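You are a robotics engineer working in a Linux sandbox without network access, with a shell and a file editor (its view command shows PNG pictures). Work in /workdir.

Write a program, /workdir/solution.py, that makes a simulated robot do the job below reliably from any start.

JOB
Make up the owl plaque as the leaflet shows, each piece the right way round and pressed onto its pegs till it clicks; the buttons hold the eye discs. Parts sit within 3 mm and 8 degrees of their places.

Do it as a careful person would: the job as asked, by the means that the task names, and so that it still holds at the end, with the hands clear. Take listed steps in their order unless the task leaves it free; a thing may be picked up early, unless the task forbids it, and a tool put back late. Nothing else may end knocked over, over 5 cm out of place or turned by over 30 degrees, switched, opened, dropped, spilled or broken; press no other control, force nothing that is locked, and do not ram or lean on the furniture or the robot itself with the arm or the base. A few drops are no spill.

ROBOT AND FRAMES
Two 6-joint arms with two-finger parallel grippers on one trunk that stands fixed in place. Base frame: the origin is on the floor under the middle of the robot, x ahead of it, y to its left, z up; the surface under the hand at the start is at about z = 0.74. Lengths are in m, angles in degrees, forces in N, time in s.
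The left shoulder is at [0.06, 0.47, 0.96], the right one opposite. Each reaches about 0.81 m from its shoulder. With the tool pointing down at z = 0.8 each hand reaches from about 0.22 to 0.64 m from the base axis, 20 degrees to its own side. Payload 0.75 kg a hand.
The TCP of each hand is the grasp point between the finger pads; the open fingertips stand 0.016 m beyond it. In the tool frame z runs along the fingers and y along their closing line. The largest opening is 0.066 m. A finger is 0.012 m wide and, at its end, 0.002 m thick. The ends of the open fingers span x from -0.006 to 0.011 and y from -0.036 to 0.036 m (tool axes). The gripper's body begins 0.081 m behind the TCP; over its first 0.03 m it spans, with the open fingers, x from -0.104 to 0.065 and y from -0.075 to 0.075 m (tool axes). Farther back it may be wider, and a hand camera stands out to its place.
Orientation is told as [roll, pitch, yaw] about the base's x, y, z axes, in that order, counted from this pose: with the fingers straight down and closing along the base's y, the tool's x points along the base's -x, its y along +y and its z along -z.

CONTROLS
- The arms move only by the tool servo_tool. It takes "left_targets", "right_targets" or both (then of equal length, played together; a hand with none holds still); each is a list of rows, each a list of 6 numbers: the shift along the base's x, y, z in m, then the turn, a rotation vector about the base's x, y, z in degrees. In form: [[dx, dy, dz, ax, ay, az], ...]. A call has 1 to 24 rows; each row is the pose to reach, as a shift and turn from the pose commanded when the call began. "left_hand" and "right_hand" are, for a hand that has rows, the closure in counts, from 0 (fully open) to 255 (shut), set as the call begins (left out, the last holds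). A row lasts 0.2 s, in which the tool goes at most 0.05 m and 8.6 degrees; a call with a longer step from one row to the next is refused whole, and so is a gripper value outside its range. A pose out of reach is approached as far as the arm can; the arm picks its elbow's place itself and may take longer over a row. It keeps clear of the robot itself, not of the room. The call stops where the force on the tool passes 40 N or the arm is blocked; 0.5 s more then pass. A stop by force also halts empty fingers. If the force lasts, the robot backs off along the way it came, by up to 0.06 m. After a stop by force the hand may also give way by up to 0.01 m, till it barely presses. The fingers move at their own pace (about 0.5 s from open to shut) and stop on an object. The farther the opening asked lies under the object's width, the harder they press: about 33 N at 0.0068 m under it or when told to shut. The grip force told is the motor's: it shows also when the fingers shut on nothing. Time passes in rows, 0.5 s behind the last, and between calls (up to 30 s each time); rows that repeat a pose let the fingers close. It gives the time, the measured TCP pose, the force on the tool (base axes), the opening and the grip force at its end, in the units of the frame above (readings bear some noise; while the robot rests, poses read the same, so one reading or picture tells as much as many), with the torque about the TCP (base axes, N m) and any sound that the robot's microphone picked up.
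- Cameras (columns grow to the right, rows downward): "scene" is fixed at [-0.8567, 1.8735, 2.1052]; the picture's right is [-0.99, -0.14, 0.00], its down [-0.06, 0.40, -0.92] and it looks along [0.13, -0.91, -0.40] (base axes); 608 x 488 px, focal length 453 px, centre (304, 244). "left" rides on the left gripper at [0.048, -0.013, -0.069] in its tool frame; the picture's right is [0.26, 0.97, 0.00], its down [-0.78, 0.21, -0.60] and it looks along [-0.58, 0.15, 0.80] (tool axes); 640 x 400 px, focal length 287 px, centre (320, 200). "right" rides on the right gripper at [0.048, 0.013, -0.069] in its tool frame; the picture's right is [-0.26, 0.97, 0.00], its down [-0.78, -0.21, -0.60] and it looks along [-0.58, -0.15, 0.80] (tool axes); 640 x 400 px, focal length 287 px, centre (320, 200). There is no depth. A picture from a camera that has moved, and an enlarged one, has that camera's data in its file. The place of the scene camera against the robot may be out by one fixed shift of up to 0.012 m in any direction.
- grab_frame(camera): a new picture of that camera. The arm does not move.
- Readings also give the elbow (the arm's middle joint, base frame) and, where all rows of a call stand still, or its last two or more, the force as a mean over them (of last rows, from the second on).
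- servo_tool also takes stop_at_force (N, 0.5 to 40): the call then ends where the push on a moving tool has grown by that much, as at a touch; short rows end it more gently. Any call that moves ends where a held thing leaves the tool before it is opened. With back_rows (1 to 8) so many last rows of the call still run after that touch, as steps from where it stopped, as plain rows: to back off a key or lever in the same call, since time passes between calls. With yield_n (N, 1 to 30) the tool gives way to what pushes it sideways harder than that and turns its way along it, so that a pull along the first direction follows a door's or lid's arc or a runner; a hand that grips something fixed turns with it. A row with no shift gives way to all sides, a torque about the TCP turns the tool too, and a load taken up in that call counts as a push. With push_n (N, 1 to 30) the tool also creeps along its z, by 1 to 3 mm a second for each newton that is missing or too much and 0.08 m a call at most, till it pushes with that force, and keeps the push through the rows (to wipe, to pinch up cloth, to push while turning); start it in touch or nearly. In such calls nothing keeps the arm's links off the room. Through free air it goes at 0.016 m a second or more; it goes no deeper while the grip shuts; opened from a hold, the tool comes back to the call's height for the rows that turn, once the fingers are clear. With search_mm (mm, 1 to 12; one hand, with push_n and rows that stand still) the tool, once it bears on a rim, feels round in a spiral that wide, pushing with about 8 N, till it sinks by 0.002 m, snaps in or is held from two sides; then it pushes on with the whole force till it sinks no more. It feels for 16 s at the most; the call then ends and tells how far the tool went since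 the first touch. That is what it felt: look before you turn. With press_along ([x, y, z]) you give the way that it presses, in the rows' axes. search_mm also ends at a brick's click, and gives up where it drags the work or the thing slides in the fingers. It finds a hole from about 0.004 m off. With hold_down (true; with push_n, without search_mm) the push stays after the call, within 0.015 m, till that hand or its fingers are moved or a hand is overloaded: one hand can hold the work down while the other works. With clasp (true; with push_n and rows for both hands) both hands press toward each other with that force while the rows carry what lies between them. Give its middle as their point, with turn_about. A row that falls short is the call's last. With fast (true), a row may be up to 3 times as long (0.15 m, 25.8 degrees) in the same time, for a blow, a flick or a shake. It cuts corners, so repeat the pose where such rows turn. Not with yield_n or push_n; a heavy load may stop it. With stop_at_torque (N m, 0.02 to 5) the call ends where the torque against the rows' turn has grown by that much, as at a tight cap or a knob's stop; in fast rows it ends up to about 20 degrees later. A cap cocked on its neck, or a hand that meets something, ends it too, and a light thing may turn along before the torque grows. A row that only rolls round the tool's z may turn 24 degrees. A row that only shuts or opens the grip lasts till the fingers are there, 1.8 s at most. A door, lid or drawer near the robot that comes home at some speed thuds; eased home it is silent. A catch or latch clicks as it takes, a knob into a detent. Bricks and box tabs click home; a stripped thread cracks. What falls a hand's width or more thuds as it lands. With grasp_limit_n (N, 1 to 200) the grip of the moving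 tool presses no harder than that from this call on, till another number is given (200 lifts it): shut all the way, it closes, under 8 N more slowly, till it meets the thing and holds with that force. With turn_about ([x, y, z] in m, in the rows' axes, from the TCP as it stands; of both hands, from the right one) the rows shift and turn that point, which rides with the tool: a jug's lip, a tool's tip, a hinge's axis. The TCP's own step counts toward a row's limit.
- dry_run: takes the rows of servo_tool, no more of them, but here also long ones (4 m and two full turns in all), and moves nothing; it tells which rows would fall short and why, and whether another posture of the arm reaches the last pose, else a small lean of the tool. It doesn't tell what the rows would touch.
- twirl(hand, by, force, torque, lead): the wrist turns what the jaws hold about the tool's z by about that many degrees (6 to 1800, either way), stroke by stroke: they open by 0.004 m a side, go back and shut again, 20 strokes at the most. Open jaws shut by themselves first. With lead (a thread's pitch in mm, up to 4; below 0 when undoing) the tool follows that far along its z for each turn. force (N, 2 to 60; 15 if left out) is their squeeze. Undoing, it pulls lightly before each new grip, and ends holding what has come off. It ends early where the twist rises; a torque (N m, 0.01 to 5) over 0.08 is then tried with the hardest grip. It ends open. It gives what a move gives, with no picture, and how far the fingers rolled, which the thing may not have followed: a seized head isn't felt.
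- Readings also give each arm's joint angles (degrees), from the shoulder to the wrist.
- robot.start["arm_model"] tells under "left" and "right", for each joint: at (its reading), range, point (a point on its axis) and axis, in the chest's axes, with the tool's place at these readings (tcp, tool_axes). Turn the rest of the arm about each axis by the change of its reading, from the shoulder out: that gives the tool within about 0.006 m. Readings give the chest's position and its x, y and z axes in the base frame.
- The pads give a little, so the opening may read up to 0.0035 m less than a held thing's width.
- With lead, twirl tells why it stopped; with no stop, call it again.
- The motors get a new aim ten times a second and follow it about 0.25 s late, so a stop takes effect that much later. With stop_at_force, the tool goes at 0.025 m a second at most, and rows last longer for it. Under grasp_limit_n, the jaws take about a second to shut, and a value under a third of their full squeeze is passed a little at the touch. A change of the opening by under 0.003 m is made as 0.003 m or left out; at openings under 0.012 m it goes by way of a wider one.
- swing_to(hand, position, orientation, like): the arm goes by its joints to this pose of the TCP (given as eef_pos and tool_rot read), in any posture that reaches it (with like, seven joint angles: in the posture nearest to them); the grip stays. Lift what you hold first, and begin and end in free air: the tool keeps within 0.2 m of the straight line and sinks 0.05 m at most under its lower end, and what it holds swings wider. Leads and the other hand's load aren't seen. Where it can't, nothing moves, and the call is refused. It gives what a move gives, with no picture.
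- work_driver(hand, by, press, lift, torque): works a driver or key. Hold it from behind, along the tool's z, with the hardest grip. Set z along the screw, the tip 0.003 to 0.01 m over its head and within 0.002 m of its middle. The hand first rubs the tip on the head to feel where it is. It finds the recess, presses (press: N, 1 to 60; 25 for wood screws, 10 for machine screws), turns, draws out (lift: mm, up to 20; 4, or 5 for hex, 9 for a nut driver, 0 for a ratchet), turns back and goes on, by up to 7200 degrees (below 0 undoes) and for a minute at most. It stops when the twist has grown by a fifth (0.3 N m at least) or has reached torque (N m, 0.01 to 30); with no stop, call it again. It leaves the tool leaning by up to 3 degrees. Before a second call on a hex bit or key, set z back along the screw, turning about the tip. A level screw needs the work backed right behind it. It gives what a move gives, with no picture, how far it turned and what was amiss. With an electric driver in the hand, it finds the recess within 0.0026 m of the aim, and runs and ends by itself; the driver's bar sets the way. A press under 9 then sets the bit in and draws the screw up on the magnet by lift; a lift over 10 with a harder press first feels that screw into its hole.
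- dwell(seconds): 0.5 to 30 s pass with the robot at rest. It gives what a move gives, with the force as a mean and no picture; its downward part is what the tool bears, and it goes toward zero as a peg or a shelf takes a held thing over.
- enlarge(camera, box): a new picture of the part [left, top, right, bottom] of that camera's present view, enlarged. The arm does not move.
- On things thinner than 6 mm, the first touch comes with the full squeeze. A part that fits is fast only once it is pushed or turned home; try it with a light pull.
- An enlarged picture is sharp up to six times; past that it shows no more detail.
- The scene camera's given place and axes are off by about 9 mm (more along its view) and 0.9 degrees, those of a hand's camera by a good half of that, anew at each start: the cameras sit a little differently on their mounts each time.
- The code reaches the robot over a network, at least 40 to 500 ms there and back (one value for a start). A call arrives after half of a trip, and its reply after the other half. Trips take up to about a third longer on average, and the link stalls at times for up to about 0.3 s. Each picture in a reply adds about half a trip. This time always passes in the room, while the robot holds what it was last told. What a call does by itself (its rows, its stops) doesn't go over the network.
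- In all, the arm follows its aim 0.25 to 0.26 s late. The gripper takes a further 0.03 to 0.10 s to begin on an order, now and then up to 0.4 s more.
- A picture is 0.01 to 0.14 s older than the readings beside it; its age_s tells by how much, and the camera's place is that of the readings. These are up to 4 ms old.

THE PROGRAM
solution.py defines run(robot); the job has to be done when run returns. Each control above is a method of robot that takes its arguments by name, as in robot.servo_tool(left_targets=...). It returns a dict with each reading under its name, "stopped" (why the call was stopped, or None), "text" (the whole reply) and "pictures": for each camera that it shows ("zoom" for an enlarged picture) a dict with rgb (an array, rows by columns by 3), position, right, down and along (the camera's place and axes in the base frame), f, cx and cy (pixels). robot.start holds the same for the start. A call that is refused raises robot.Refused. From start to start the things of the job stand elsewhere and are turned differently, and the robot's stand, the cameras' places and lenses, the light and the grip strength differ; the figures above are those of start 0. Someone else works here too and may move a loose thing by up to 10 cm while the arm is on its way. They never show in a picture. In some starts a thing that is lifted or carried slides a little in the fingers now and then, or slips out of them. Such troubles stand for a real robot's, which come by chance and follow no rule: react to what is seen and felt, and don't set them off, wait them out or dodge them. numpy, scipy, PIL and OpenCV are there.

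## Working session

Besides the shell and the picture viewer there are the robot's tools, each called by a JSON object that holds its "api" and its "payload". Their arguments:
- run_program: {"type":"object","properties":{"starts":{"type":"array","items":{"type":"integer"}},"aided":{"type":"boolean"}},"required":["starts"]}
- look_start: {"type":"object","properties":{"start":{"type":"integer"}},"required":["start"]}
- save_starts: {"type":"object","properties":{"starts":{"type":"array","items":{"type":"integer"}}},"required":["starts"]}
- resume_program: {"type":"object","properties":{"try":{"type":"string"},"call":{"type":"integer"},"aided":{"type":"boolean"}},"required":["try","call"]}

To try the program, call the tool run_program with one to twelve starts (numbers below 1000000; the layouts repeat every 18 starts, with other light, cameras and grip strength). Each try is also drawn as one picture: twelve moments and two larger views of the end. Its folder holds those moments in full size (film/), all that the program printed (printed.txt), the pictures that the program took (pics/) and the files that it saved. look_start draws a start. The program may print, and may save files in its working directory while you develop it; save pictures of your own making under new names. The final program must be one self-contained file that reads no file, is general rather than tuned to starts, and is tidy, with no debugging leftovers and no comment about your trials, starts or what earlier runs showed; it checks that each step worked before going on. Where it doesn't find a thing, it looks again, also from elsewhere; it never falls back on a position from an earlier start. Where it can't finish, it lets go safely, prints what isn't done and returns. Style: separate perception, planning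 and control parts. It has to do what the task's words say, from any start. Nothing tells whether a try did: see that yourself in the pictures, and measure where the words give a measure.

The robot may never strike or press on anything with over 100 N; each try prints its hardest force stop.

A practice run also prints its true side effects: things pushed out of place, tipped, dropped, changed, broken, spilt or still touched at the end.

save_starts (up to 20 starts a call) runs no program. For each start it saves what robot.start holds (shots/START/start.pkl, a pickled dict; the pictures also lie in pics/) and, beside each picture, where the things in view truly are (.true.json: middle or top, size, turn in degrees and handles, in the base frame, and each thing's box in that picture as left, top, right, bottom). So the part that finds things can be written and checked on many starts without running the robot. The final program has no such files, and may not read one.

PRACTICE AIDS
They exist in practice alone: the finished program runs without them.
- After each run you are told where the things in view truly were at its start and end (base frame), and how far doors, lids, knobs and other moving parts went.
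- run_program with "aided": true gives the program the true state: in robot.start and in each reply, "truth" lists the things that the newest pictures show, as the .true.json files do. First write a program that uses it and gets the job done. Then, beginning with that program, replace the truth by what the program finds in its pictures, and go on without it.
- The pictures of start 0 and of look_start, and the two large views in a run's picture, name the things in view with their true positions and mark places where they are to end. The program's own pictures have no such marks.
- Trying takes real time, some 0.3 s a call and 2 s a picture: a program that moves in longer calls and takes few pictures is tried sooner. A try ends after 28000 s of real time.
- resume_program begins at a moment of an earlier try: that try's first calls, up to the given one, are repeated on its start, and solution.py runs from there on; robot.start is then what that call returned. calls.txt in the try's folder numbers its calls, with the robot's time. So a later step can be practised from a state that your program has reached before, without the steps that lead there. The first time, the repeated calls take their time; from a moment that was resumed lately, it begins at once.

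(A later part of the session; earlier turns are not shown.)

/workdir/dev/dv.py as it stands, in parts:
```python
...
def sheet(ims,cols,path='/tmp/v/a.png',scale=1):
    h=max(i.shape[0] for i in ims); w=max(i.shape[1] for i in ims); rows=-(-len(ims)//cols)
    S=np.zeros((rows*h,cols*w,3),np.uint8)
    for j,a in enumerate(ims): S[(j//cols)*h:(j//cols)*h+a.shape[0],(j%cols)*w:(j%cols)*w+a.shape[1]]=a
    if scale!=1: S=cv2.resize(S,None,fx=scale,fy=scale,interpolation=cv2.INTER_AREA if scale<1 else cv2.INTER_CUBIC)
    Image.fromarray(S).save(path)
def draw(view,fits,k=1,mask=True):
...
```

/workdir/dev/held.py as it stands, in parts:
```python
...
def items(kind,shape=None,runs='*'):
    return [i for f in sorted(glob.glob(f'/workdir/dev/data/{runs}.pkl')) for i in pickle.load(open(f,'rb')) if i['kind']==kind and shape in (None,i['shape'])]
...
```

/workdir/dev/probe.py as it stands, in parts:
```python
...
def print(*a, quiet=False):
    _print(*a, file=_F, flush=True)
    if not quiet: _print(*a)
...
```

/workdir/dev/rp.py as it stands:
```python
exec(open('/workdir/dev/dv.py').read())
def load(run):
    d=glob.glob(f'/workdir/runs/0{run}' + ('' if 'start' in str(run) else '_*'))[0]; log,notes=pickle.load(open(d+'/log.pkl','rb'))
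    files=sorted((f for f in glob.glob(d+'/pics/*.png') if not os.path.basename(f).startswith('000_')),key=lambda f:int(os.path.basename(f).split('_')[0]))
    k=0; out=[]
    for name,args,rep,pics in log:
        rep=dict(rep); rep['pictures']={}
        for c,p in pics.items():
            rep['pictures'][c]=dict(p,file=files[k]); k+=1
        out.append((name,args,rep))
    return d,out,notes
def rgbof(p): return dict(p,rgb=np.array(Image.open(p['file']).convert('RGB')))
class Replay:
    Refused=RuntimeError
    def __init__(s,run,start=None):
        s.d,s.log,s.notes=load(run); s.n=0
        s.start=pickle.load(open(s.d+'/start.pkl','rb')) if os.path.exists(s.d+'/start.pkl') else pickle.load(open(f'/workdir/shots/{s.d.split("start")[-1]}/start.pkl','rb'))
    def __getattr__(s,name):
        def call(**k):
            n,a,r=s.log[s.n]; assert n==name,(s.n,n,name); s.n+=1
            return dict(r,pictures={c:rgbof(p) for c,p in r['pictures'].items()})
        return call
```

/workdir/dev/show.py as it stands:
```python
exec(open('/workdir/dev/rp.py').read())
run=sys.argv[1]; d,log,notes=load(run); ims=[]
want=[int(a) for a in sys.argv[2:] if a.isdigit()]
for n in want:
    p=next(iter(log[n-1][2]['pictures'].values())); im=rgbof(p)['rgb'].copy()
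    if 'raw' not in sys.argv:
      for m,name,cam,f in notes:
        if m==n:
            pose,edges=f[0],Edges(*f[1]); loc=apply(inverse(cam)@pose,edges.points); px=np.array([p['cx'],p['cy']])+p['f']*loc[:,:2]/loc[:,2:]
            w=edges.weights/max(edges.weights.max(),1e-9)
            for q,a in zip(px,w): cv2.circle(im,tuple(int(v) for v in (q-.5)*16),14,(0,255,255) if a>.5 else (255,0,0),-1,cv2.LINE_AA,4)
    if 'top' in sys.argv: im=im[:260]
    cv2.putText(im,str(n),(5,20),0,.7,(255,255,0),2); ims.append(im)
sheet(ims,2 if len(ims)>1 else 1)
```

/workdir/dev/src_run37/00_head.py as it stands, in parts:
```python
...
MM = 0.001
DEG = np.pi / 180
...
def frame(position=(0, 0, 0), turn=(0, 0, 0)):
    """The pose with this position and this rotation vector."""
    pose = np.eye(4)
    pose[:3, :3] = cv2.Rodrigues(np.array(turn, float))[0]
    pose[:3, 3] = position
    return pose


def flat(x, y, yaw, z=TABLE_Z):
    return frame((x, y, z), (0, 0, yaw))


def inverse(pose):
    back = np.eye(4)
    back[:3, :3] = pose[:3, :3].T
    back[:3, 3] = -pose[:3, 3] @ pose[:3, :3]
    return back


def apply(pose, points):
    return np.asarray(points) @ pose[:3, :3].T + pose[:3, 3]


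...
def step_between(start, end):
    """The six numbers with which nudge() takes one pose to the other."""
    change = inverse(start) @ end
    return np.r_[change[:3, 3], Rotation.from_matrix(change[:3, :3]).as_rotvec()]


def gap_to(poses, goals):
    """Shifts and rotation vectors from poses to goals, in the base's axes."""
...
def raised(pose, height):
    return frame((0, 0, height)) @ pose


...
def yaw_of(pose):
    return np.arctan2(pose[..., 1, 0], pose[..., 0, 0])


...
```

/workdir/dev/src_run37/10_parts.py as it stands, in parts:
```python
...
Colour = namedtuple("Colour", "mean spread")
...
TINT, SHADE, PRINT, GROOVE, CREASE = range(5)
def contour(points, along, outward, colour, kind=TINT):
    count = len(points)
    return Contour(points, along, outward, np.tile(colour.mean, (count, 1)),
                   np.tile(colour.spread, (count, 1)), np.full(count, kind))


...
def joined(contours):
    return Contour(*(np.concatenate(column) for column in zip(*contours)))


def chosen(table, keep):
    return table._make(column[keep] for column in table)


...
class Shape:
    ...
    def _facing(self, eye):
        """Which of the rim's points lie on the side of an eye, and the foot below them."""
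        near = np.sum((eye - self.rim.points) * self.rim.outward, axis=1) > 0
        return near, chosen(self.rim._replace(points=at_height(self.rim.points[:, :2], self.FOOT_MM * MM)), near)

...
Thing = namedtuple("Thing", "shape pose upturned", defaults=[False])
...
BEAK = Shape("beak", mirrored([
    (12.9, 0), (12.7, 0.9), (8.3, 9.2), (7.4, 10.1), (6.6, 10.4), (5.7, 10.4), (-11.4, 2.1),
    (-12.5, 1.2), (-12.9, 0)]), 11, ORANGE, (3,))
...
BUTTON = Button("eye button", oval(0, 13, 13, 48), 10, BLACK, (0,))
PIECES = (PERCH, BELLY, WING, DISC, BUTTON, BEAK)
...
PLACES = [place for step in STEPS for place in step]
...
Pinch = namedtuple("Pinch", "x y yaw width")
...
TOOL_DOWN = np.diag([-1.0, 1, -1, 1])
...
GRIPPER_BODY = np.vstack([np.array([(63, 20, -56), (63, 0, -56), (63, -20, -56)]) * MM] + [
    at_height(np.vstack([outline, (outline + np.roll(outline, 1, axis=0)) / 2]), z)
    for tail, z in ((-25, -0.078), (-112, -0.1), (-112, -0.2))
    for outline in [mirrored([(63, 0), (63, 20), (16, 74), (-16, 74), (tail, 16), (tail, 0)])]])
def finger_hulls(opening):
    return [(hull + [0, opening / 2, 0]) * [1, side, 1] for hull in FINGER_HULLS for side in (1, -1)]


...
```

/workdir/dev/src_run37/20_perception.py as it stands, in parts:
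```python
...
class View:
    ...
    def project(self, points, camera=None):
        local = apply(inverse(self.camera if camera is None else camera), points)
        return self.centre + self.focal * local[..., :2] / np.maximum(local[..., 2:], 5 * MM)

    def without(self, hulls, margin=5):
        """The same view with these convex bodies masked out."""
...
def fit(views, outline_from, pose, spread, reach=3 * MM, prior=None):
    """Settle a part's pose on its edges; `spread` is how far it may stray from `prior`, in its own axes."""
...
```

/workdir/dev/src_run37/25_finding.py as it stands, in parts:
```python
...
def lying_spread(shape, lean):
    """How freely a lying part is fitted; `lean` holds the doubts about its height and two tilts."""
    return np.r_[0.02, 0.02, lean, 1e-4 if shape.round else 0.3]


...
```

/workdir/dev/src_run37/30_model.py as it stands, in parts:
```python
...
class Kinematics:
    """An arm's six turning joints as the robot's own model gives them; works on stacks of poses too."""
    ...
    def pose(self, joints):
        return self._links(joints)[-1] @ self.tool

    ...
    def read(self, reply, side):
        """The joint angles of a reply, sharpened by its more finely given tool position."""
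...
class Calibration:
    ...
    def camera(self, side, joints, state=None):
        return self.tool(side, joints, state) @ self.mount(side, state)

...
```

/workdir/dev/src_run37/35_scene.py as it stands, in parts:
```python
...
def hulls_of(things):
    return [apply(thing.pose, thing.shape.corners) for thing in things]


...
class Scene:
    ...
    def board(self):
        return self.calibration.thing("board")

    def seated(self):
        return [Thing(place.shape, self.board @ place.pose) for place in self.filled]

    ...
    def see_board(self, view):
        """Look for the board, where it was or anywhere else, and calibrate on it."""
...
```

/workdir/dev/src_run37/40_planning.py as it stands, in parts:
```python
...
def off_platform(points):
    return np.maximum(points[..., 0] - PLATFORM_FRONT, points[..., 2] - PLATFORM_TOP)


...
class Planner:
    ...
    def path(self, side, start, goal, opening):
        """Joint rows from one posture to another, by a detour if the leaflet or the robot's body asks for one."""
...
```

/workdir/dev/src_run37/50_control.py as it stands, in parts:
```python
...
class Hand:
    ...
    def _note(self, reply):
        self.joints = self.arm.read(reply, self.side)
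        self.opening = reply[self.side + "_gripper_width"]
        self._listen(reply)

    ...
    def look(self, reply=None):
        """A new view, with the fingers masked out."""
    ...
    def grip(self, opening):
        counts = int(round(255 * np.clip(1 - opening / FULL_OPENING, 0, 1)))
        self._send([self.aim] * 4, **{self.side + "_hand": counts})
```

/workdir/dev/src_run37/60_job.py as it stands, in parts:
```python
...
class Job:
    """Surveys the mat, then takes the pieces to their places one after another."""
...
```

```bash
cd /workdir; python dev/show.py 38_start71 385 387 426 440 494 512 raw; grep -n "stock" runs/038_start71/log.txt | cut -c1-160 | head -12; grep -n "fallen\|standing" runs/038_start71/log.txt | cut -c1-200
```

```text
13:[32] stock [('eye button', '(0.2579 -0.3114 0.7400 yaw -0.0 tilt 0.0)'), ('belly', '(0.3487 0.2383 0.7400 yaw 58.1 tilt 0.0)'), ('eye disc', '(0.4993 -0.3215
164:[322] stock [('eye button', '(0.2579 -0.3114 0.7400 yaw -0.0 tilt 0.0)')] leaflet (0.5240 -0.0400 0.7400 yaw -2.0 tilt 0.0)
169:[330] stock [('eye button', '(0.2579 -0.3114 0.7400 yaw -0.0 tilt 0.0)')] leaflet (0.5240 -0.0400 0.7400 yaw -2.0 tilt 0.0)
175:[341] stock [('eye button', '(0.2579 -0.3114 0.7400 yaw -0.0 tilt 0.0)'), ('eye button', '(0.1937 0.0149 0.7400 yaw -0.0 tilt 0.0)')] leaflet (0.5240 -0.040
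235:[435] stock [] leaflet (0.5240 -0.0400 0.7400 yaw -2.0 tilt 0.0)
244:[450] stock [] leaflet (0.5240 -0.0400 0.7400 yaw -2.0 tilt 0.0)
250:[458] stock [] leaflet (0.5240 -0.0400 0.7400 yaw -2.0 tilt 0.0)
254:[465] stock [] leaflet (0.5240 -0.0400 0.7400 yaw -2.0 tilt 0.0)
260:[476] stock [] leaflet (0.5240 -0.0400 0.7400 yaw -2.0 tilt 0.0)
266:[487] stock [] leaflet (0.5240 -0.0400 0.7400 yaw -2.0 tilt 0.0)
270:[491] stock [('eye button', '(0.1944 0.0163 0.7400 yaw 0.0 tilt 0.0)')] leaflet (0.5240 -0.0400 0.7400 yaw -2.0 tilt 0.0)
279:[502] stock [('eye button', '(0.1946 0.0162 0.7400 yaw 0.0 tilt 0.0)')] leaflet (0.5240 -0.0400 0.7400 yaw -2.0 tilt 0.0)
236:[435] fallen [('eye button', '(0.4216 -0.0042 0.7488 yaw -14.5 tilt 3.0)')]
245:[450] fallen []
246:[450] standing []
267:[487] standing ['(0.1939 0.0172 0.7400 yaw -161.3 tilt 0.0)']
328:[587] fallen [('eye button', '(0.4224 -0.0043 0.7487 yaw -14.6 tilt 3.1)')]
338:[602] fallen []
339:[602] standing []
```

View /tmp/v/a.png

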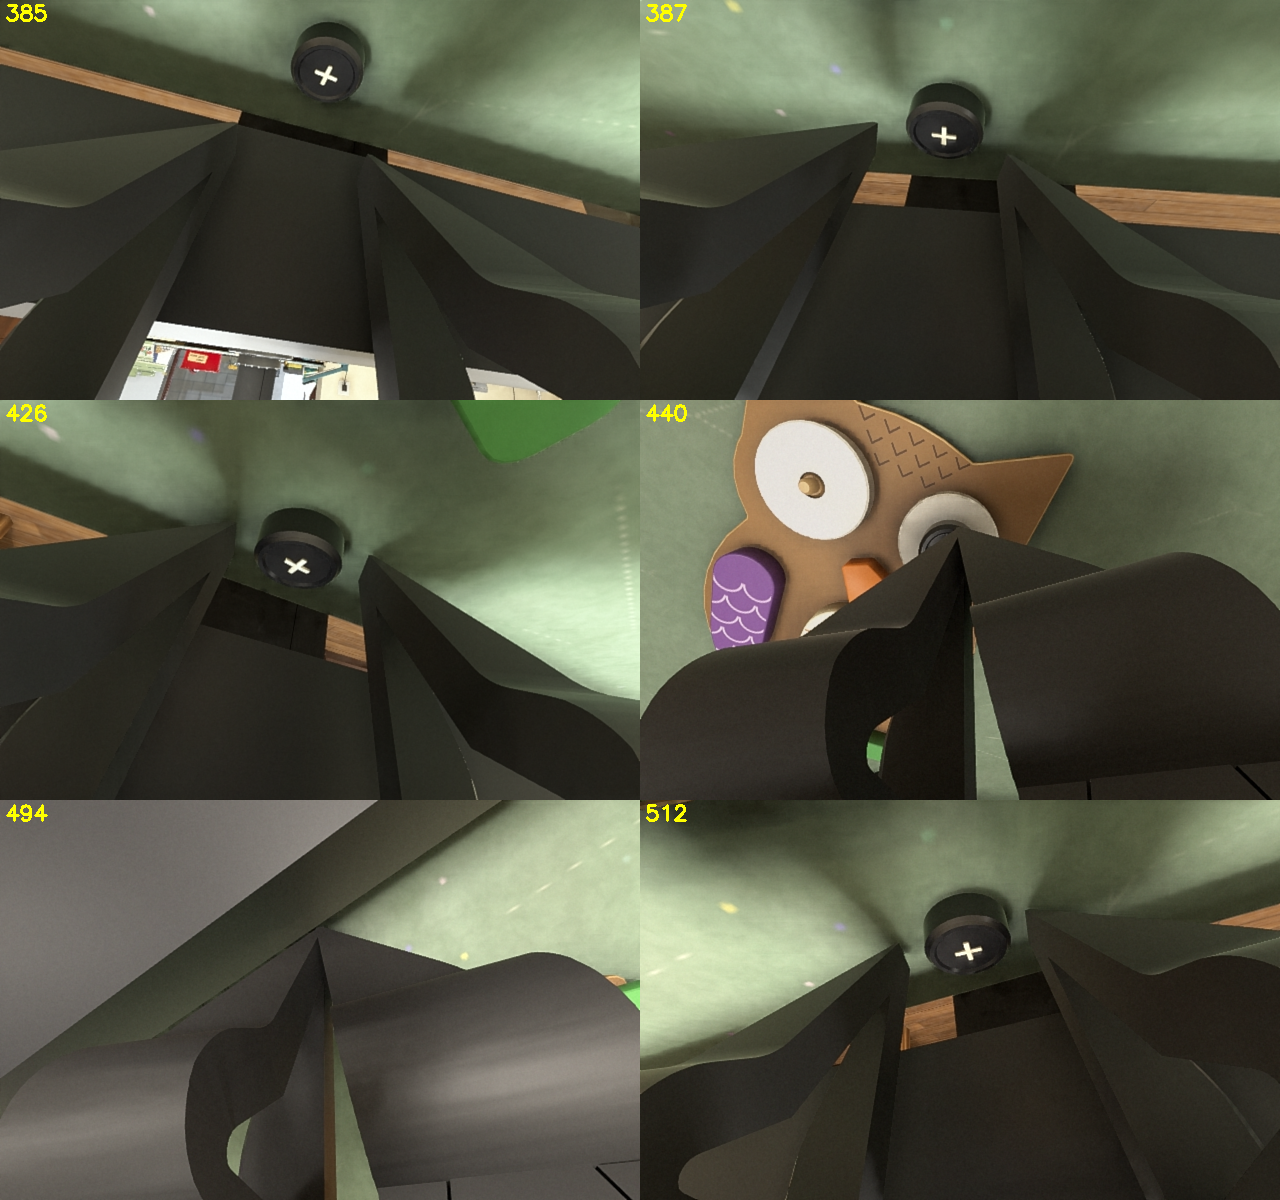

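```bash
cd /workdir; cat dev/rp.py | head -60; cat dev/s54.py; grep -m3 "stock" runs/0*_start17/log.txt | grep -o "runs[^:]*\|'eye button', '([^)]*)" | head -20
```

```text
exec(open('/workdir/dev/dv.py').read())
def load(run):
    d=glob.glob(f'/workdir/runs/0{run}' + ('' if 'start' in str(run) else '_*'))[0]; log,notes=pickle.load(open(d+'/log.pkl','rb'))
    files=sorted((f for f in glob.glob(d+'/pics/*.png') if not os.path.basename(f).startswith('000_')),key=lambda f:int(os.path.basename(f).split('_')[0]))
    k=0; out=[]
    for name,args,rep,pics in log:
        rep=dict(rep); rep['pictures']={}
        for c,p in pics.items():
            rep['pictures'][c]=dict(p,file=files[k]); k+=1
        out.append((name,args,rep))
    return d,out,notes
def rgbof(p): return dict(p,rgb=np.array(Image.open(p['file']).convert('RGB')))
class Replay:
    Refused=RuntimeError
    def __init__(s,run,start=None):
        s.d,s.log,s.notes=load(run); s.n=0
        s.start=pickle.load(open(s.d+'/start.pkl','rb')) if os.path.exists(s.d+'/start.pkl') else pickle.load(open(f'/workdir/shots/{s.d.split("start")[-1]}/start.pkl','rb'))
    def __getattr__(s,name):
        def call(**k):
            n,a,r=s.log[s.n]; assert n==name,(s.n,n,name); s.n+=1
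            return dict(r,pictures={c:rgbof(p) for c,p in r['pictures'].items()})
        return call
exec(open('/workdir/dev/rp.py').read())
r=Replay('34_start54'); job=Job(r); S=pickle.load(open('/workdir/dev/data/s54.pkl','rb'))
arms=job.calibration.arms; job.calibration.__dict__.update(S['cal']); job.calibration.arms=arms
sc=job.scene; P=job.planner; byname={s.name:s for s in PIECES}
sc.loose=[Thing(byname[n],p) for n,p in S['loose']]; sc.leaflet=S['leaflet']; sc.bare_mat=S['bare']; sc.board_found=True; sc.filled=PLACES[:2]; P.leaflet_margin=8*MM
def fm(T): return f'({T[0,3]:.3f} {T[1,3]:.3f} yaw {yaw_of(T)/DEG:.0f})'
def desc(m): return f"{m.piece.shape.name} {m.grip.side} yaw {m.grip.pinch.yaw/DEG:.0f} tilt {m.grip.tilt/DEG:.0f} rock {m.grip.rock/MM} cost {m.cost:.2f} "+m.action+' '+fm(m.goal)
'eye button', '(0.2573 -0.3117 0.7400 yaw -0.0 tilt 0.0)
```

```bash
cd /workdir; grep -h "piece eye button\|MOVE eye b" runs/0*_start17/log.txt | cut -c1-150 | head; cat dev/dv.py | head -30
cat > dev/at.py <<'EOF'
# usage: at.py run src n1 n2 ... : replays and saves the state just before each call n is answered
import sys
exec(open('/workdir/dev/rp.py').read())
import glob as _g
exec(''.join(open(f).read() for f in sorted(_g.glob(f'/workdir/dev/{sys.argv[2]}/*.py'))))
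run=sys.argv[1]; want=sorted(int(a) for a in sys.argv[3:])
class Stop(BaseException): pass
class R(Replay):
    def __getattr__(s,name):
        inner=Replay.__getattr__(s,name)
        def call(**k):
            n,a,r=s.log[s.n]
            if n!=name: raise s.Refused('replayed refusal')
            if s.n+1 in want:
                sc=job.scene; cal={a:b for a,b in job.calibration.__dict__.items() if a!='arms'}
                pickle.dump(dict(cal=cal,loose=[(t.shape.name,t.pose,t.upturned) for t in sc.loose],filled=[PLACES.index(p) for p in sc.filled],leaflet=sc.leaflet,bare=sc.bare_mat,side=job.hand.side,
                   held=sc.held and (sc.held.shape.name,sc.held.pose,sc.grasp,tuple(sc.pinch)),
                   hands={k:{a:b for a,b in h.__dict__.items() if a not in('robot','calibration','arm')} for k,h in job.hands.items()}),open(f'/workdir/dev/data/at_{run}_{s.n+1}.pkl','wb'))
                if s.n+1==want[-1]: raise Stop
            return inner(**k)
        return call
r=R(run); job=Job(r)
try: job.run()
except Stop: print('saved',run,want)
EOF
cat > dev/st.py <<'EOF'
exec(open('/workdir/dev/rp.py').read())
def state(run,n):
    r=Replay(run); job=Job(r); S=pickle.load(open(f'/workdir/dev/data/at_{run}_{n}.pkl','rb')); r.n=n-1
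    job.calibration.__dict__.update(S['cal']); sc=job.scene; by={s.name:s for s in PIECES}
    sc.loose=[Thing(by[a],p,u) for a,p,u in S['loose']]; sc.leaflet=S['leaflet']; sc.bare_mat=S['bare']; sc.board_found=True; sc.filled=[PLACES[i] for i in S['filled']]; job.planner.leaflet_margin=8*MM
    for k,h in job.hands.items(): h.__dict__.update(S['hands'][k])
    if S['held']: a,p,g,pi=S['held']; sc.held,sc.grasp,sc.pinch=Thing(by[a],p),g,Pinch(*pi)
    job.hand=job.hands[S['side']]
    return job
def fm(T): return f'({T[0,3]:.4f} {T[1,3]:.4f} {T[2,3]:.4f} yaw {yaw_of(T)/DEG:.0f})'
def desc(m): return f"{m.piece.shape.name} {m.grip.side} yaw {(yaw_of(m.source)+m.grip.pinch.yaw)/DEG:.0f} tilt {m.grip.tilt/DEG:.0f} rock {m.grip.rock/MM} cost {m.cost:.2f} "+m.action+' '+fm(m.goal)
EOF
(time python dev/at.py 38_start71 src_run37 380 385 387 388 395 405 412 423 426 433 494 512 556 578) > /tmp/a71.log 2>&1 &
(time python dev/at.py 38_start68 src_run37 158 357 457) > /tmp/a68.log 2>&1; wait; tail -5 /tmp/a71.log /tmp/a68.log
```

```text
[430] === MOVE eye button right tilt 8 rock 0.0 cost 0.39  clock None
[433] piece eye button (0.2580 -0.3093 0.7400 yaw 48.1 tilt 0.0) seen 0.86 agr 0.97 tipz 56.6
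[435] piece eye button (0.2584 -0.3088 0.7400 yaw 47.0 tilt 0.0) seen 0.85 agr 0.76 tipz 16.5
[437] piece eye button (0.2586 -0.3088 0.7400 yaw 46.3 tilt 0.0) seen 0.83 agr 0.83 tipz 2.9
[588] === MOVE eye button left tilt 24 rock 0.0 cost 2.80  clock None
[591] piece eye button (0.1935 0.0175 0.7400 yaw 11.2 tilt 0.0) seen 1.00 agr 0.70 tipz 49.7
[594] piece eye button (0.1940 0.0170 0.7400 yaw 9.2 tilt 0.0) seen 1.00 agr 0.76 tipz 18.4
[597] piece eye button (0.1942 0.0168 0.7400 yaw 9.0 tilt 0.0) seen 1.00 agr 0.79 tipz 4.4
import glob, pickle, json, time, sys, os
for _f in sorted(glob.glob('/workdir/dev/src/*.py')): exec(compile(open(_f).read(),_f,'exec'))
from PIL import Image
np.set_printoptions(precision=2,suppress=True,linewidth=190)
def campose(p):
    T=np.eye(4); T[:3,:3]=Rotation.from_matrix(np.array([p['right'],p['down'],p['along']]).T).as_matrix(); T[:3,3]=p['position']; return T
def toolpose(o,h):
    T=np.eye(4); T[:3,:3]=Rotation.from_euler('xyz',o[h+'_tool_rot'],degrees=True).as_matrix()@np.diag([-1.,1,-1]); T[:3,3]=o[h+'_eef_pos']; return T
def sheet(ims,cols,path='/tmp/v/a.png',scale=1):
    h=max(i.shape[0] for i in ims); w=max(i.shape[1] for i in ims); rows=-(-len(ims)//cols)
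    S=np.zeros((rows*h,cols*w,3),np.uint8)
    for j,a in enumerate(ims): S[(j//cols)*h:(j//cols)*h+a.shape[0],(j%cols)*w:(j%cols)*w+a.shape[1]]=a
    if scale!=1: S=cv2.resize(S,None,fx=scale,fy=scale,interpolation=cv2.INTER_AREA if scale<1 else cv2.INTER_CUBIC)
    Image.fromarray(S).save(path)
def draw(view,fits,k=1,mask=True):
    im=np.clip(view.image*view.mat-8,0,255); im=(255*(im/255)**.8).astype(np.uint8)
    if mask: im[cv2.morphologyEx(view.hidden,cv2.MORPH_GRADIENT,np.ones((2,2)))>0]=(0,0,255)
    im=cv2.resize(im,None,fx=k,fy=k,interpolation=cv2.INTER_CUBIC)
    for f in fits:
        if len(f.edges.points)==0: continue
        w=f.edges.weights/max(f.edges.weights.max(),1e-9)
        for p,a in zip(view.project(apply(f.pose,f.edges.points)),w):
            cv2.circle(im,tuple(int(v) for v in (p*k-.5)*16),16,(0,255,255) if a>.5 else (255,0,0),-1,cv2.LINE_AA,4)
    return imtail: option used in invalid context -- 5
```

```bash
cd /workdir; cat /tmp/a71.log /tmp/a68.log | grep -v Trying; cat > /tmp/t1.py <<'EOF'
exec(open('/workdir/dev/st.py').read())
ims=[]
for run,n in [('38_start71',387),('38_start71',426),('38_start71',512),('38_start71',556),('38_start71',578),('38_start68',357),('38_start68',457)]:
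    job=state(run,n); v=job.hand.look(); piece=job.scene.loose[-1]
    lean=job.calibration.lean(v,piece.pose)
    f=fit([v],piece.shape.seen_from,piece.pose,lying_spread(piece.shape,lean))
    print(run,n,fm(piece.pose),fm(f.pose),'seen %.2f agr %.2f'%(f.seen,f.agreement),v.mat)
    im=draw(v,[f],2); c=np.int32(v.project(piece.pose[:3,3])*2); x0=np.clip(c[0]-160,0,960); y0=np.clip(c[1]-160,0,480); ims.append(im[y0:y0+320,x0:x0+320])
job=state('38_start68',158); v=job.hand.look(); job.scene.see_board(v); place=PLACES[2]; sc=job.scene
clear=v.without(hulls_of(sc.seated()),margin=0)
f=fit([clear],BEAK.seen_from,raised(sc.board@place.pose,MM),lying_spread(BEAK,[1.5*MM,2*DEG,2*DEG])); print(step_between(sc.board@place.pose,f.pose)/[MM,MM,MM,DEG,DEG,DEG],f.seen,f.agreement)
im=draw(clear,[f],2); c=np.int32(v.project(f.pose[:3,3])*2); x0=np.clip(c[0]-160,0,960); y0=np.clip(c[1]-160,0,480); ims.append(im[y0:y0+320,x0:x0+320])
sheet(ims,4)
for n in (388,395,405,412):
    job=state('38_start71',n); h=job.hand; name,args,rep=job.robot.log[n-1]
    rows=np.array(args['left_targets']); base=h.arm.pose(h.aim)
    for k,row in enumerate(rows):
        T=frame(turn=row[3:]*DEG)@base; T[:3,3]=base[:3,3]+row[:3]
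        pts=apply(T,np.vstack([GRIPPER_BODY]+finger_hulls(h.opening))); o=off_platform(pts); i=o.argmin()
        print(n,k+1,'room %.1f'%(o.min()/MM),'tool pt',np.vstack([GRIPPER_BODY]+finger_hulls(h.opening))[i]/MM,'at',pts[i]/MM,'yaw %.0f'%(yaw_of(T@TOOL_DOWN)/DEG))
    print('  aim-joints',gap_to(h.arm.pose(h.joints),base)/[MM,MM,MM,DEG,DEG,DEG],[l for l in rep['text'].split('\n') if 'reach' in l][0][50:])
EOF
python /tmp/t1.py
```

```text
Giving up: too many tries have failed.
While withdrawing: replayed refusal.
While withdrawing: replayed refusal.
Not done: eye button.

real	0m56.172s
user	0m53.874s
sys	0m1.598s
Giving up: too many tries have failed.
While withdrawing: replayed refusal.
While withdrawing: replayed refusal.
Not done: eye button.

real	1m7.336s
user	1m3.662s
sys	0m2.728s
38_start71 387 (0.1954 0.0156 0.7400 yaw 163) (0.1939 0.0161 0.7381 yaw 163) seen 0.73 agr 0.68 [103.8  116.02  88.86]Traceback (most recent call last):
  File "/tmp/t1.py", line 4, in <module>
    job=state(run,n); v=job.hand.look(); piece=job.scene.loose[-1]
  File "<string>", line 3, in state
FileNotFoundError: [Errno 2] No such file or directory: '/workdir/dev/data/at_38_start71_426.pkl'
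```

View /tmp/v/a.png

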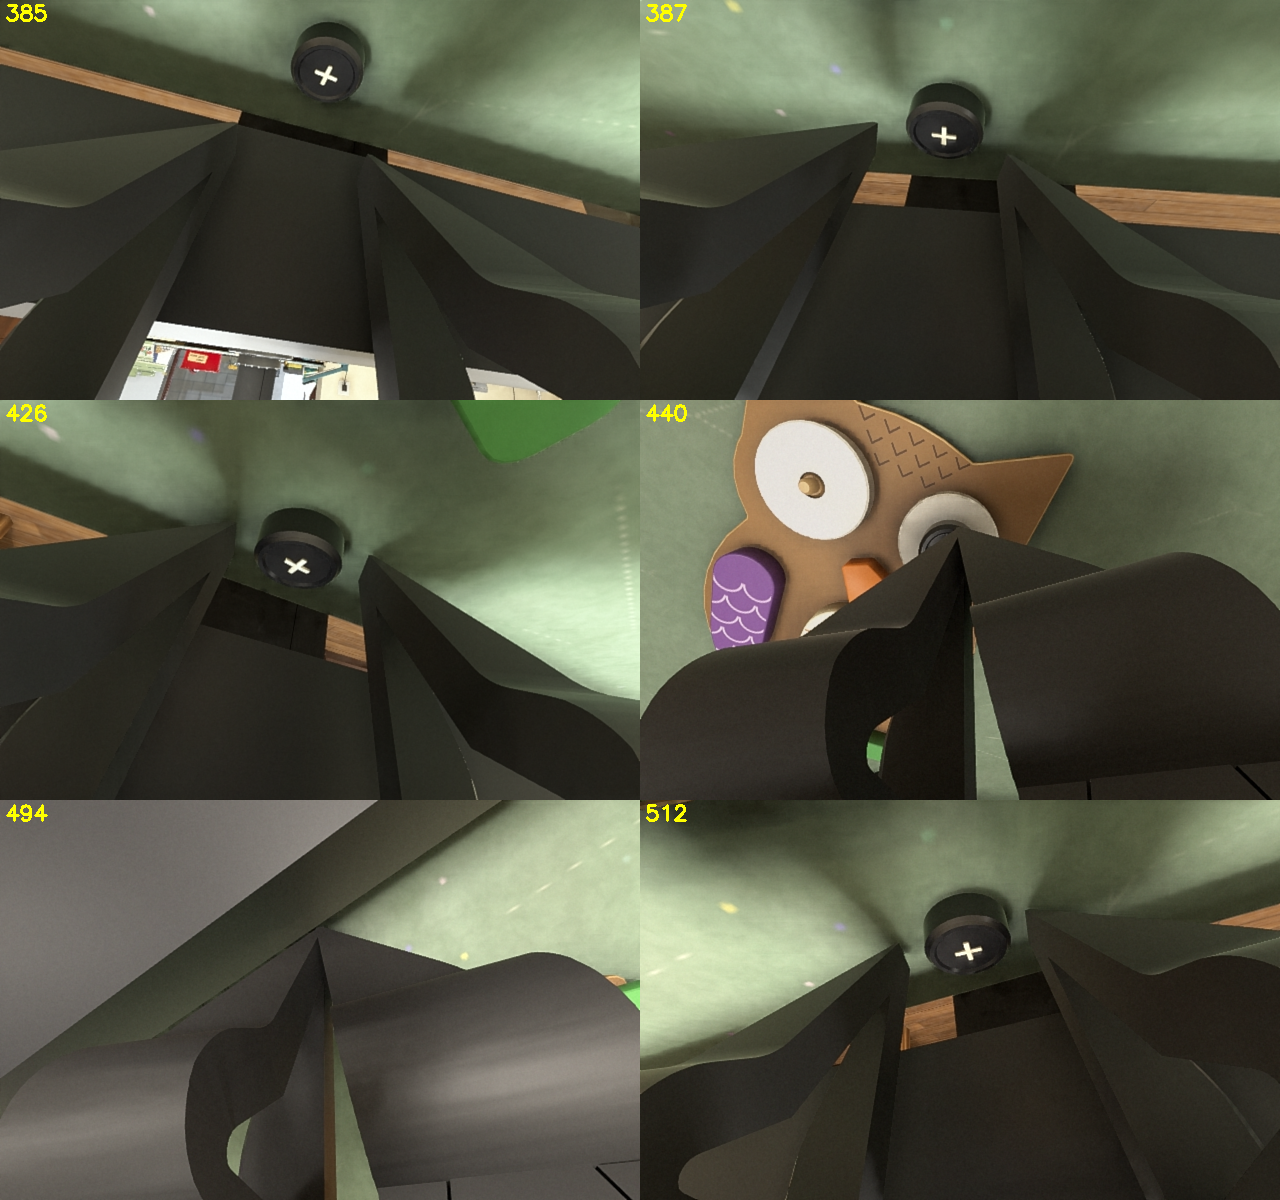

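```bash
cd /workdir; ls dev/data/at_*; grep -B3 "piece eye button None" runs/038_start68/log.txt | cut -c1-140; grep "stock" runs/038_start68/log.txt | grep -o "^\[[0-9]*\]\|'eye button', '([^)]*)" | tr '\n' ' '; cat > /tmp/t1.py <<'EOF'
exec(open('/workdir/dev/st.py').read())
def view_at(job,n):
    r=job.robot; name,args,rep=r.log[n-1]; side=args['camera']; h=job.hands[side]
    prev=next(x[2] for x in r.log[n-2::-1] if side+'_joint angles' in x[2] and x[0]!='grab_frame'); h._note(prev); r.n=n-1
    return h.look()
ims=[]
def crop(v,f):
    im=draw(v,[f],2); c=np.int32(v.project(f.pose[:3,3])*2); x0=np.clip(c[0]-160,0,960); y0=np.clip(c[1]-160,0,480); ims.append(im[y0:y0+320,x0:x0+320])
if __name__=='__main__':
  for run,base,n,xy in [('38_start71',387,387,(.1947,.0153)),('38_start71',387,426,(.1946,.0148)),('38_start71',387,512,(.1946,.0162)),('38_start71',387,556,(.1946,.0162)),('38_start71',387,578,(.1946,.015)),('38_start68',357,357,None)]:
    job=state(run,base); v=view_at(job,n); pose=job.scene.loose[-1].pose if xy is None else flat(*xy,0)
    lean=job.calibration.lean(v,pose)
    f=fit([v],BUTTON.seen_from,pose,lying_spread(BUTTON,lean))
    print(run,n,fm(pose),fm(f.pose),'seen %.2f agr %.2f'%(f.seen,f.agreement),v.mat); crop(v,f)
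  job=state('38_start68',158); v=job.hand.look(); job.scene.see_board(v); place=PLACES[2]; sc=job.scene
  clear=v.without(hulls_of(sc.seated()),margin=0)
  f=fit([clear],BEAK.seen_from,raised(sc.board@place.pose,MM),lying_spread(BEAK,[1.5*MM,2*DEG,2*DEG])); print(step_between(sc.board@place.pose,f.pose)/[MM,MM,MM,DEG,DEG,DEG],f.seen,f.agreement); crop(clear,f)
  sheet(ims,4)
  for n in (388,395):
    job=state('38_start71',n); h=job.hand; name,args,rep=job.robot.log[n-1]
    rows=np.array(args['left_targets']); base=h.arm.pose(h.aim)
    for k,row in enumerate(rows):
        T=frame(turn=row[3:]*DEG)@base; T[:3,3]=base[:3,3]+row[:3]
        pts=apply(T,np.vstack([GRIPPER_BODY]+finger_hulls(h.opening))); o=off_platform(pts); i=o.argmin()
        print(n,k+1,'room %.1f'%(o.min()/MM),'tool pt',np.vstack([GRIPPER_BODY]+finger_hulls(h.opening))[i]/MM,'at',pts[i]/MM,'yaw %.0f'%(yaw_of(T@TOOL_DOWN)/DEG))
    print('  aim-joints',gap_to(h.arm.pose(h.joints),base)/[MM,MM,MM,DEG,DEG,DEG],[l for l in rep['text'].split('\n') if 'reach' in l][0][50:])
EOF
python /tmp/t1.py
```

```text
dev/data/at_38_start68_158.pkl
dev/data/at_38_start68_357.pkl
dev/data/at_38_start71_380.pkl
dev/data/at_38_start71_385.pkl
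dev/data/at_38_start71_387.pkl
dev/data/at_38_start71_388.pkl
dev/data/at_38_start71_395.pkl
dev/data/at_38_start71_405.pkl
dev/data/at_38_start71_412.pkl
[354] seated eye disc True
[354] === MOVE eye button right tilt 24 rock 0.0 cost 2.09  clock None
[355] grip 0.04 -> 0.0398 0.1
[357] piece eye button None  None  tipz 53.0
--
[451] grip 0.04 -> 0.04 0.0
[452] piece eye button (0.5316 -0.0529 0.7400 yaw 42.2 tilt 0.0)  [[0.82, -0.49]] seen 0.75 agr 1.00 tipz 40.5
[455] piece eye button (0.5315 -0.0530 0.7400 yaw 44.8 tilt 0.0)  [[0.89, -0.38]] seen 0.79 agr 0.97 tipz 17.8
[457] piece eye button None  None  tipz 6.6
[31] 'eye button', '(0.4852 -0.2055 0.7400 yaw -0.0 tilt 0.0) 'eye button', '(0.4923 -0.1378 0.7400 yaw 0.0 tilt 0.0) [173] 'eye button', '(0.4852 -0.2055 0.7400 yaw -0.0 tilt 0.0) 'eye button', '(0.4923 -0.1378 0.7400 yaw 0.0 tilt 0.0) [372] 'eye button', '(0.4852 -0.2055 0.7400 yaw -0.0 tilt 0.0) 'eye button', '(0.5296 -0.0524 0.7400 yaw -0.0 tilt 0.0) [466] 'eye button', '(0.5297 -0.0530 0.7400 yaw -0.0 tilt 0.0) 38_start71 387 (0.1947 0.0153 0.7400 yaw 0) (0.1938 0.0161 0.7382 yaw 0) seen 0.75 agr 0.66 [103.8  116.02  88.86]
38_start71 426 (0.1946 0.0148 0.7400 yaw 0) (0.1955 0.0159 0.7394 yaw -0) seen 1.00 agr 0.45 [ 97.04 107.2   80.86]
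38_start71 512 (0.1946 0.0162 0.7400 yaw 0) (0.1924 0.0175 0.7405 yaw -0) seen 1.00 agr 0.48 [107.64 114.86  89.14]
38_start71 556 (0.1946 0.0162 0.7400 yaw 0) (0.1924 0.0176 0.7408 yaw 0) seen 1.00 agr 0.50 [102.86 109.87  85.85]
38_start71 578 (0.1946 0.0150 0.7400 yaw 0) (0.1953 0.0160 0.7391 yaw -0) seen 1.00 agr 0.47 [ 98.49 109.17  84.07]
38_start68 357 (0.4923 -0.1378 0.7400 yaw -80) (0.4920 -0.1367 0.7400 yaw -80) seen 0.57 agr 0.00 [151.34 166.03 140.69]
[ 2.36 -0.43  5.43 -0.06  1.75 -0.01] 1.0 0.8744984164400256
388 1 room 1.0 tool pt [-23.    46.85 -45.  ] at [178.99 -21.78 817.03] yaw 160
388 2 room 0.0 tool pt [-23.    46.85 -45.  ] at [178.01 -21.54 809.64] yaw 161
  aim-joints [ 0.19 -4.8   6.32 -1.   -0.33 -0.49] rm can: row 2 (row 2: the arm would meet the robot's body; short by 0.005 m and 0.0 degrees)
395 1 room 5.0 tool pt [-23.    46.85 -45.  ] at [181.44 -25.27 847.99] yaw 175
395 2 room -0.1 tool pt [-23.    46.85 -45.  ] at [177.85 -23.82 836.62] yaw 170
395 3 room -3.6 tool pt [-23.    46.85 -45.  ] at [174.42 -22.02 825.24] yaw 165
395 4 room -3.6 tool pt [-23.    46.85 -45.  ] at [174.42 -22.02 825.24] yaw 165
  aim-joints [ 1.67 -5.13 15.72 -1.71 -0.88  0.22] rm can: row 2 (row 2: the arm would meet the robot's body; short by 0.005 m and 2.0 degrees)
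```

View /tmp/v/a.png

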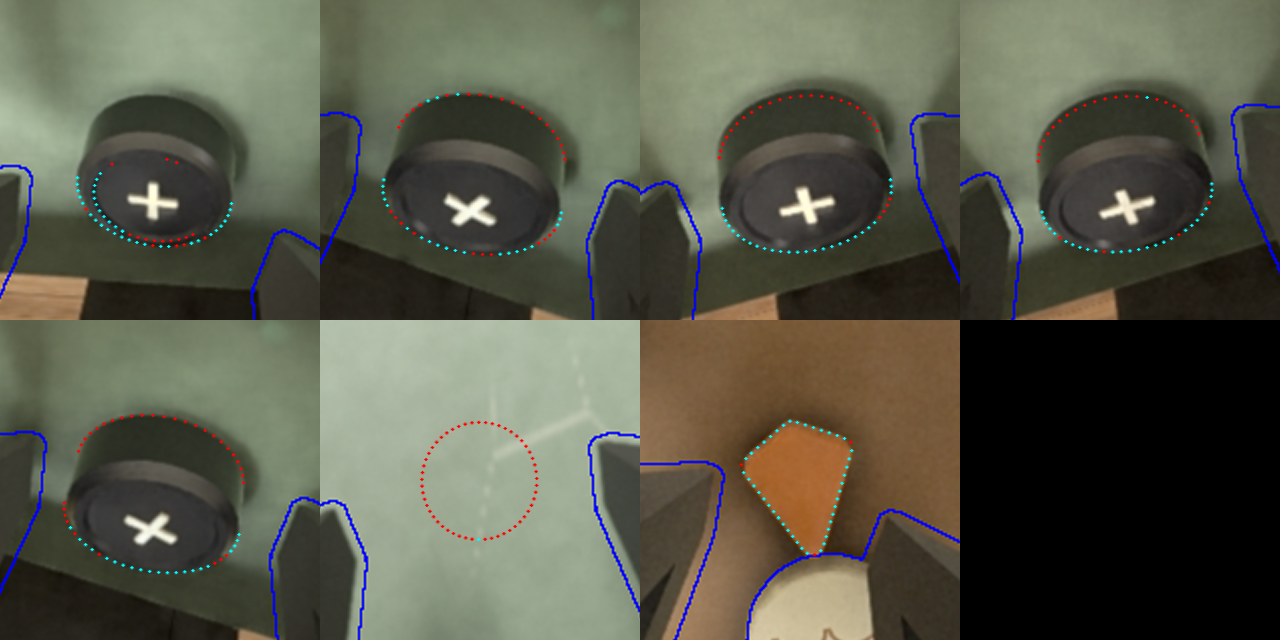

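```bash
cd /workdir; cat dev/ed.py; cat > /tmp/t2.py <<'EOF'
exec(open('/workdir/dev/rp.py').read())
class Cal:
    def __init__(s,cam,mount): s.cam,s.m=cam,mount
    def tool(s,*a): return s.cam@inverse(s.m)
    def mount(s,*a): return s.m
out=[]
for d in sorted(glob.glob('/workdir/runs/03[468]_*')):
    run=os.path.basename(d)[1:]; _,log,notes=load(run); st=pickle.load(open(d+'/start.pkl','rb'))
    for n,name,cam,f in notes:
        if name!='piece': continue
        pts=f[1][0]; r=np.linalg.norm(pts[:,:2],axis=1)
        if not (r.max()<13.1*MM and r.max()>12.8*MM and r.min()>9.8*MM): continue
        side,p=next(iter(log[n-1][2]['pictures'].items()))
        eye=apply(inverse(f[0]),cam[:3,3]); ang=np.degrees(np.arctan2(np.linalg.norm(eye[:2]),eye[2]))
        prev=next(x[2] for x in log[n-2::-1] if side+'_gripper_width' in x[2])
        out.append((run,n,side,p,cam,f[0],ang,np.linalg.norm(eye),prev[side+'_gripper_width'],Kinematics(st,side).mount,f[2],f[3]))
pickle.dump(out,open('/workdir/dev/data/buttons38.pkl','wb'))
A=np.array([(o[6],o[7],o[10],o[11]) for o in out]); print(len(A))
for lo,hi in ((0,15),(15,25),(25,35),(35,40),(40,45),(45,70)):
    m=(A[:,0]>=lo)&(A[:,0]<hi)
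    if m.any(): print(lo,hi,m.sum(),'agr min/10%/med',np.percentile(A[m,3],[0,10,50]))
EOF
python /tmp/t2.py
```

```text
import glob
def sub(a,b):
    fs=[f for f in glob.glob('/workdir/dev/src/*.py')+['/workdir/dev/probe.py'] if a in open(f).read()]
    assert len(fs)==1,(a,fs); s=open(fs[0]).read(); assert s.count(a)==1,(a,s.count(a)); open(fs[0],'w').write(s.replace(a,b))
def between(a,b,new):
    fs=[f for f in glob.glob('/workdir/dev/src/*.py') if a in open(f).read()]
    assert len(fs)==1,(a,fs); s=open(fs[0]).read(); i=s.index(a); j=len(s) if b is None else s.index(b,i+1); open(fs[0],'w').write(s[:i]+new+s[j:])
231
0 15 85 agr min/10%/med [0.67 0.76 0.88]
15 25 58 agr min/10%/med [0.71 0.77 0.9 ]
25 35 66 agr min/10%/med [0.68 0.85 0.91]
35 40 12 agr min/10%/med [0.84 0.85 0.91]
40 45 10 agr min/10%/med [0.69 0.69 0.86]
```

```bash
cd /workdir; cat > /tmp/t3.py <<'EOF'
__name__='x'
exec(open('/tmp/t1.py').read())
SHEEN=Colour((-1.4,0.05,-0.04),(0.4,0.16,0.1))
def variant(kind):
    def f(eye):
        near,foot=BUTTON._facing(eye); far=chosen(BUTTON.rim,~near)
        foot2=contour(foot.points,foot.along,foot.outward,SHEEN)
        foot3=contour(foot.points,foot.along,foot.outward,SHEEN,CREASE)
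        return joined([far]+{'old':[foot],'ring':[BUTTON.RING],'sheen':[foot2],'crease':[foot3],'ring+crease':[BUTTON.RING,foot3]}[kind])
    return f
for run,base,n,xy in [('38_start71',387,387,(.1947,.0153)),('38_start71',387,426,(.1946,.0148)),('38_start71',387,512,(.1946,.0162)),('38_start71',387,556,(.1946,.0162)),('38_start71',387,578,(.1946,.015)),('38_start68',357,457,(.5315,-.053))]:
    job=state(run,base); v=view_at(job,n); pose=flat(*xy,0); lean=job.calibration.lean(v,pose)
    eye=apply(inverse(pose),v.camera[:3,3]); print(run,n,'angle %.0f'%np.degrees(np.arctan2(np.linalg.norm(eye[:2]),eye[2])))
    for k in ('old','ring','sheen','crease','ring+crease'):
        f=fit([v],variant(k),pose,lying_spread(BUTTON,lean)); print('   ',k.ljust(12),fm(f.pose),'seen %.2f agr %.2f'%(f.seen,f.agreement))
        if k in('ring','crease'): crop(v,f)
sheet(ims,4)
EOF
python /tmp/t3.py
```

```text
38_start71 387 angle 44
    old          (0.1943 0.0161 0.7384 yaw 0) seen 1.00 agr 0.53
    ring         (0.1938 0.0161 0.7382 yaw 0) seen 0.75 agr 0.66
    sheen        (0.1943 0.0161 0.7384 yaw 0) seen 1.00 agr 0.78
    crease       (0.1943 0.0161 0.7384 yaw 0) seen 1.00 agr 0.84
    ring+crease  (0.1943 0.0160 0.7384 yaw 0) seen 0.77 agr 0.79
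38_start71 426 angle 50
    old          (0.1955 0.0159 0.7394 yaw -0) seen 1.00 agr 0.45
    ring         (0.1938 0.0153 0.7384 yaw -0) seen 0.65 agr 0.68
    sheen        (0.1956 0.0159 0.7394 yaw -0) seen 1.00 agr 0.66
    crease       (0.1955 0.0159 0.7393 yaw -0) seen 0.98 agr 0.76
    ring+crease  (0.1949 0.0157 0.7386 yaw -0) seen 0.75 agr 0.71
38_start71 512 angle 46
    old          (0.1924 0.0175 0.7405 yaw -0) seen 1.00 agr 0.48
    ring         (0.1926 0.0174 0.7406 yaw -0) seen 0.69 agr 0.75
    sheen        (0.1941 0.0171 0.7411 yaw 0) seen 1.00 agr 0.74
    crease       (0.1942 0.0171 0.7413 yaw 0) seen 1.00 agr 0.83
    ring+crease  (0.1941 0.0170 0.7412 yaw 0) seen 0.77 agr 0.74
38_start71 556 angle 47
    old          (0.1924 0.0176 0.7408 yaw 0) seen 1.00 agr 0.50
    ring         (0.1924 0.0176 0.7408 yaw -0) seen 0.65 agr 0.77
    sheen        (0.1941 0.0171 0.7417 yaw 0) seen 1.00 agr 0.81
    crease       (0.1942 0.0171 0.7417 yaw 0) seen 1.00 agr 0.89
    ring+crease  (0.1941 0.0171 0.7416 yaw 0) seen 0.72 agr 0.84
38_start71 578 angle 50
    old          (0.1953 0.0160 0.7391 yaw -0) seen 1.00 agr 0.47
    ring         (0.1937 0.0155 0.7381 yaw -0) seen 0.75 agr 0.68
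    sheen        (0.1955 0.0159 0.7392 yaw -0) seen 1.00 agr 0.73
    crease       (0.1954 0.0159 0.7391 yaw -0) seen 0.96 agr 0.84
    ring+crease  (0.1951 0.0159 0.7388 yaw -0) seen 0.78 agr 0.76
38_start68 457 angle 47
    old          (0.5330 -0.0521 0.7398 yaw -0) seen 1.00 agr 0.56
    ring         (0.5317 -0.0530 0.7405 yaw -0) seen 0.76 agr 0.95
    sheen        (0.5310 -0.0537 0.7410 yaw -0) seen 1.00 agr 0.76
    crease       (0.5307 -0.0537 0.7413 yaw -0) seen 1.00 agr 0.89
    ring+crease  (0.5311 -0.0535 0.7408 yaw -0) seen 0.81 agr 0.90
```

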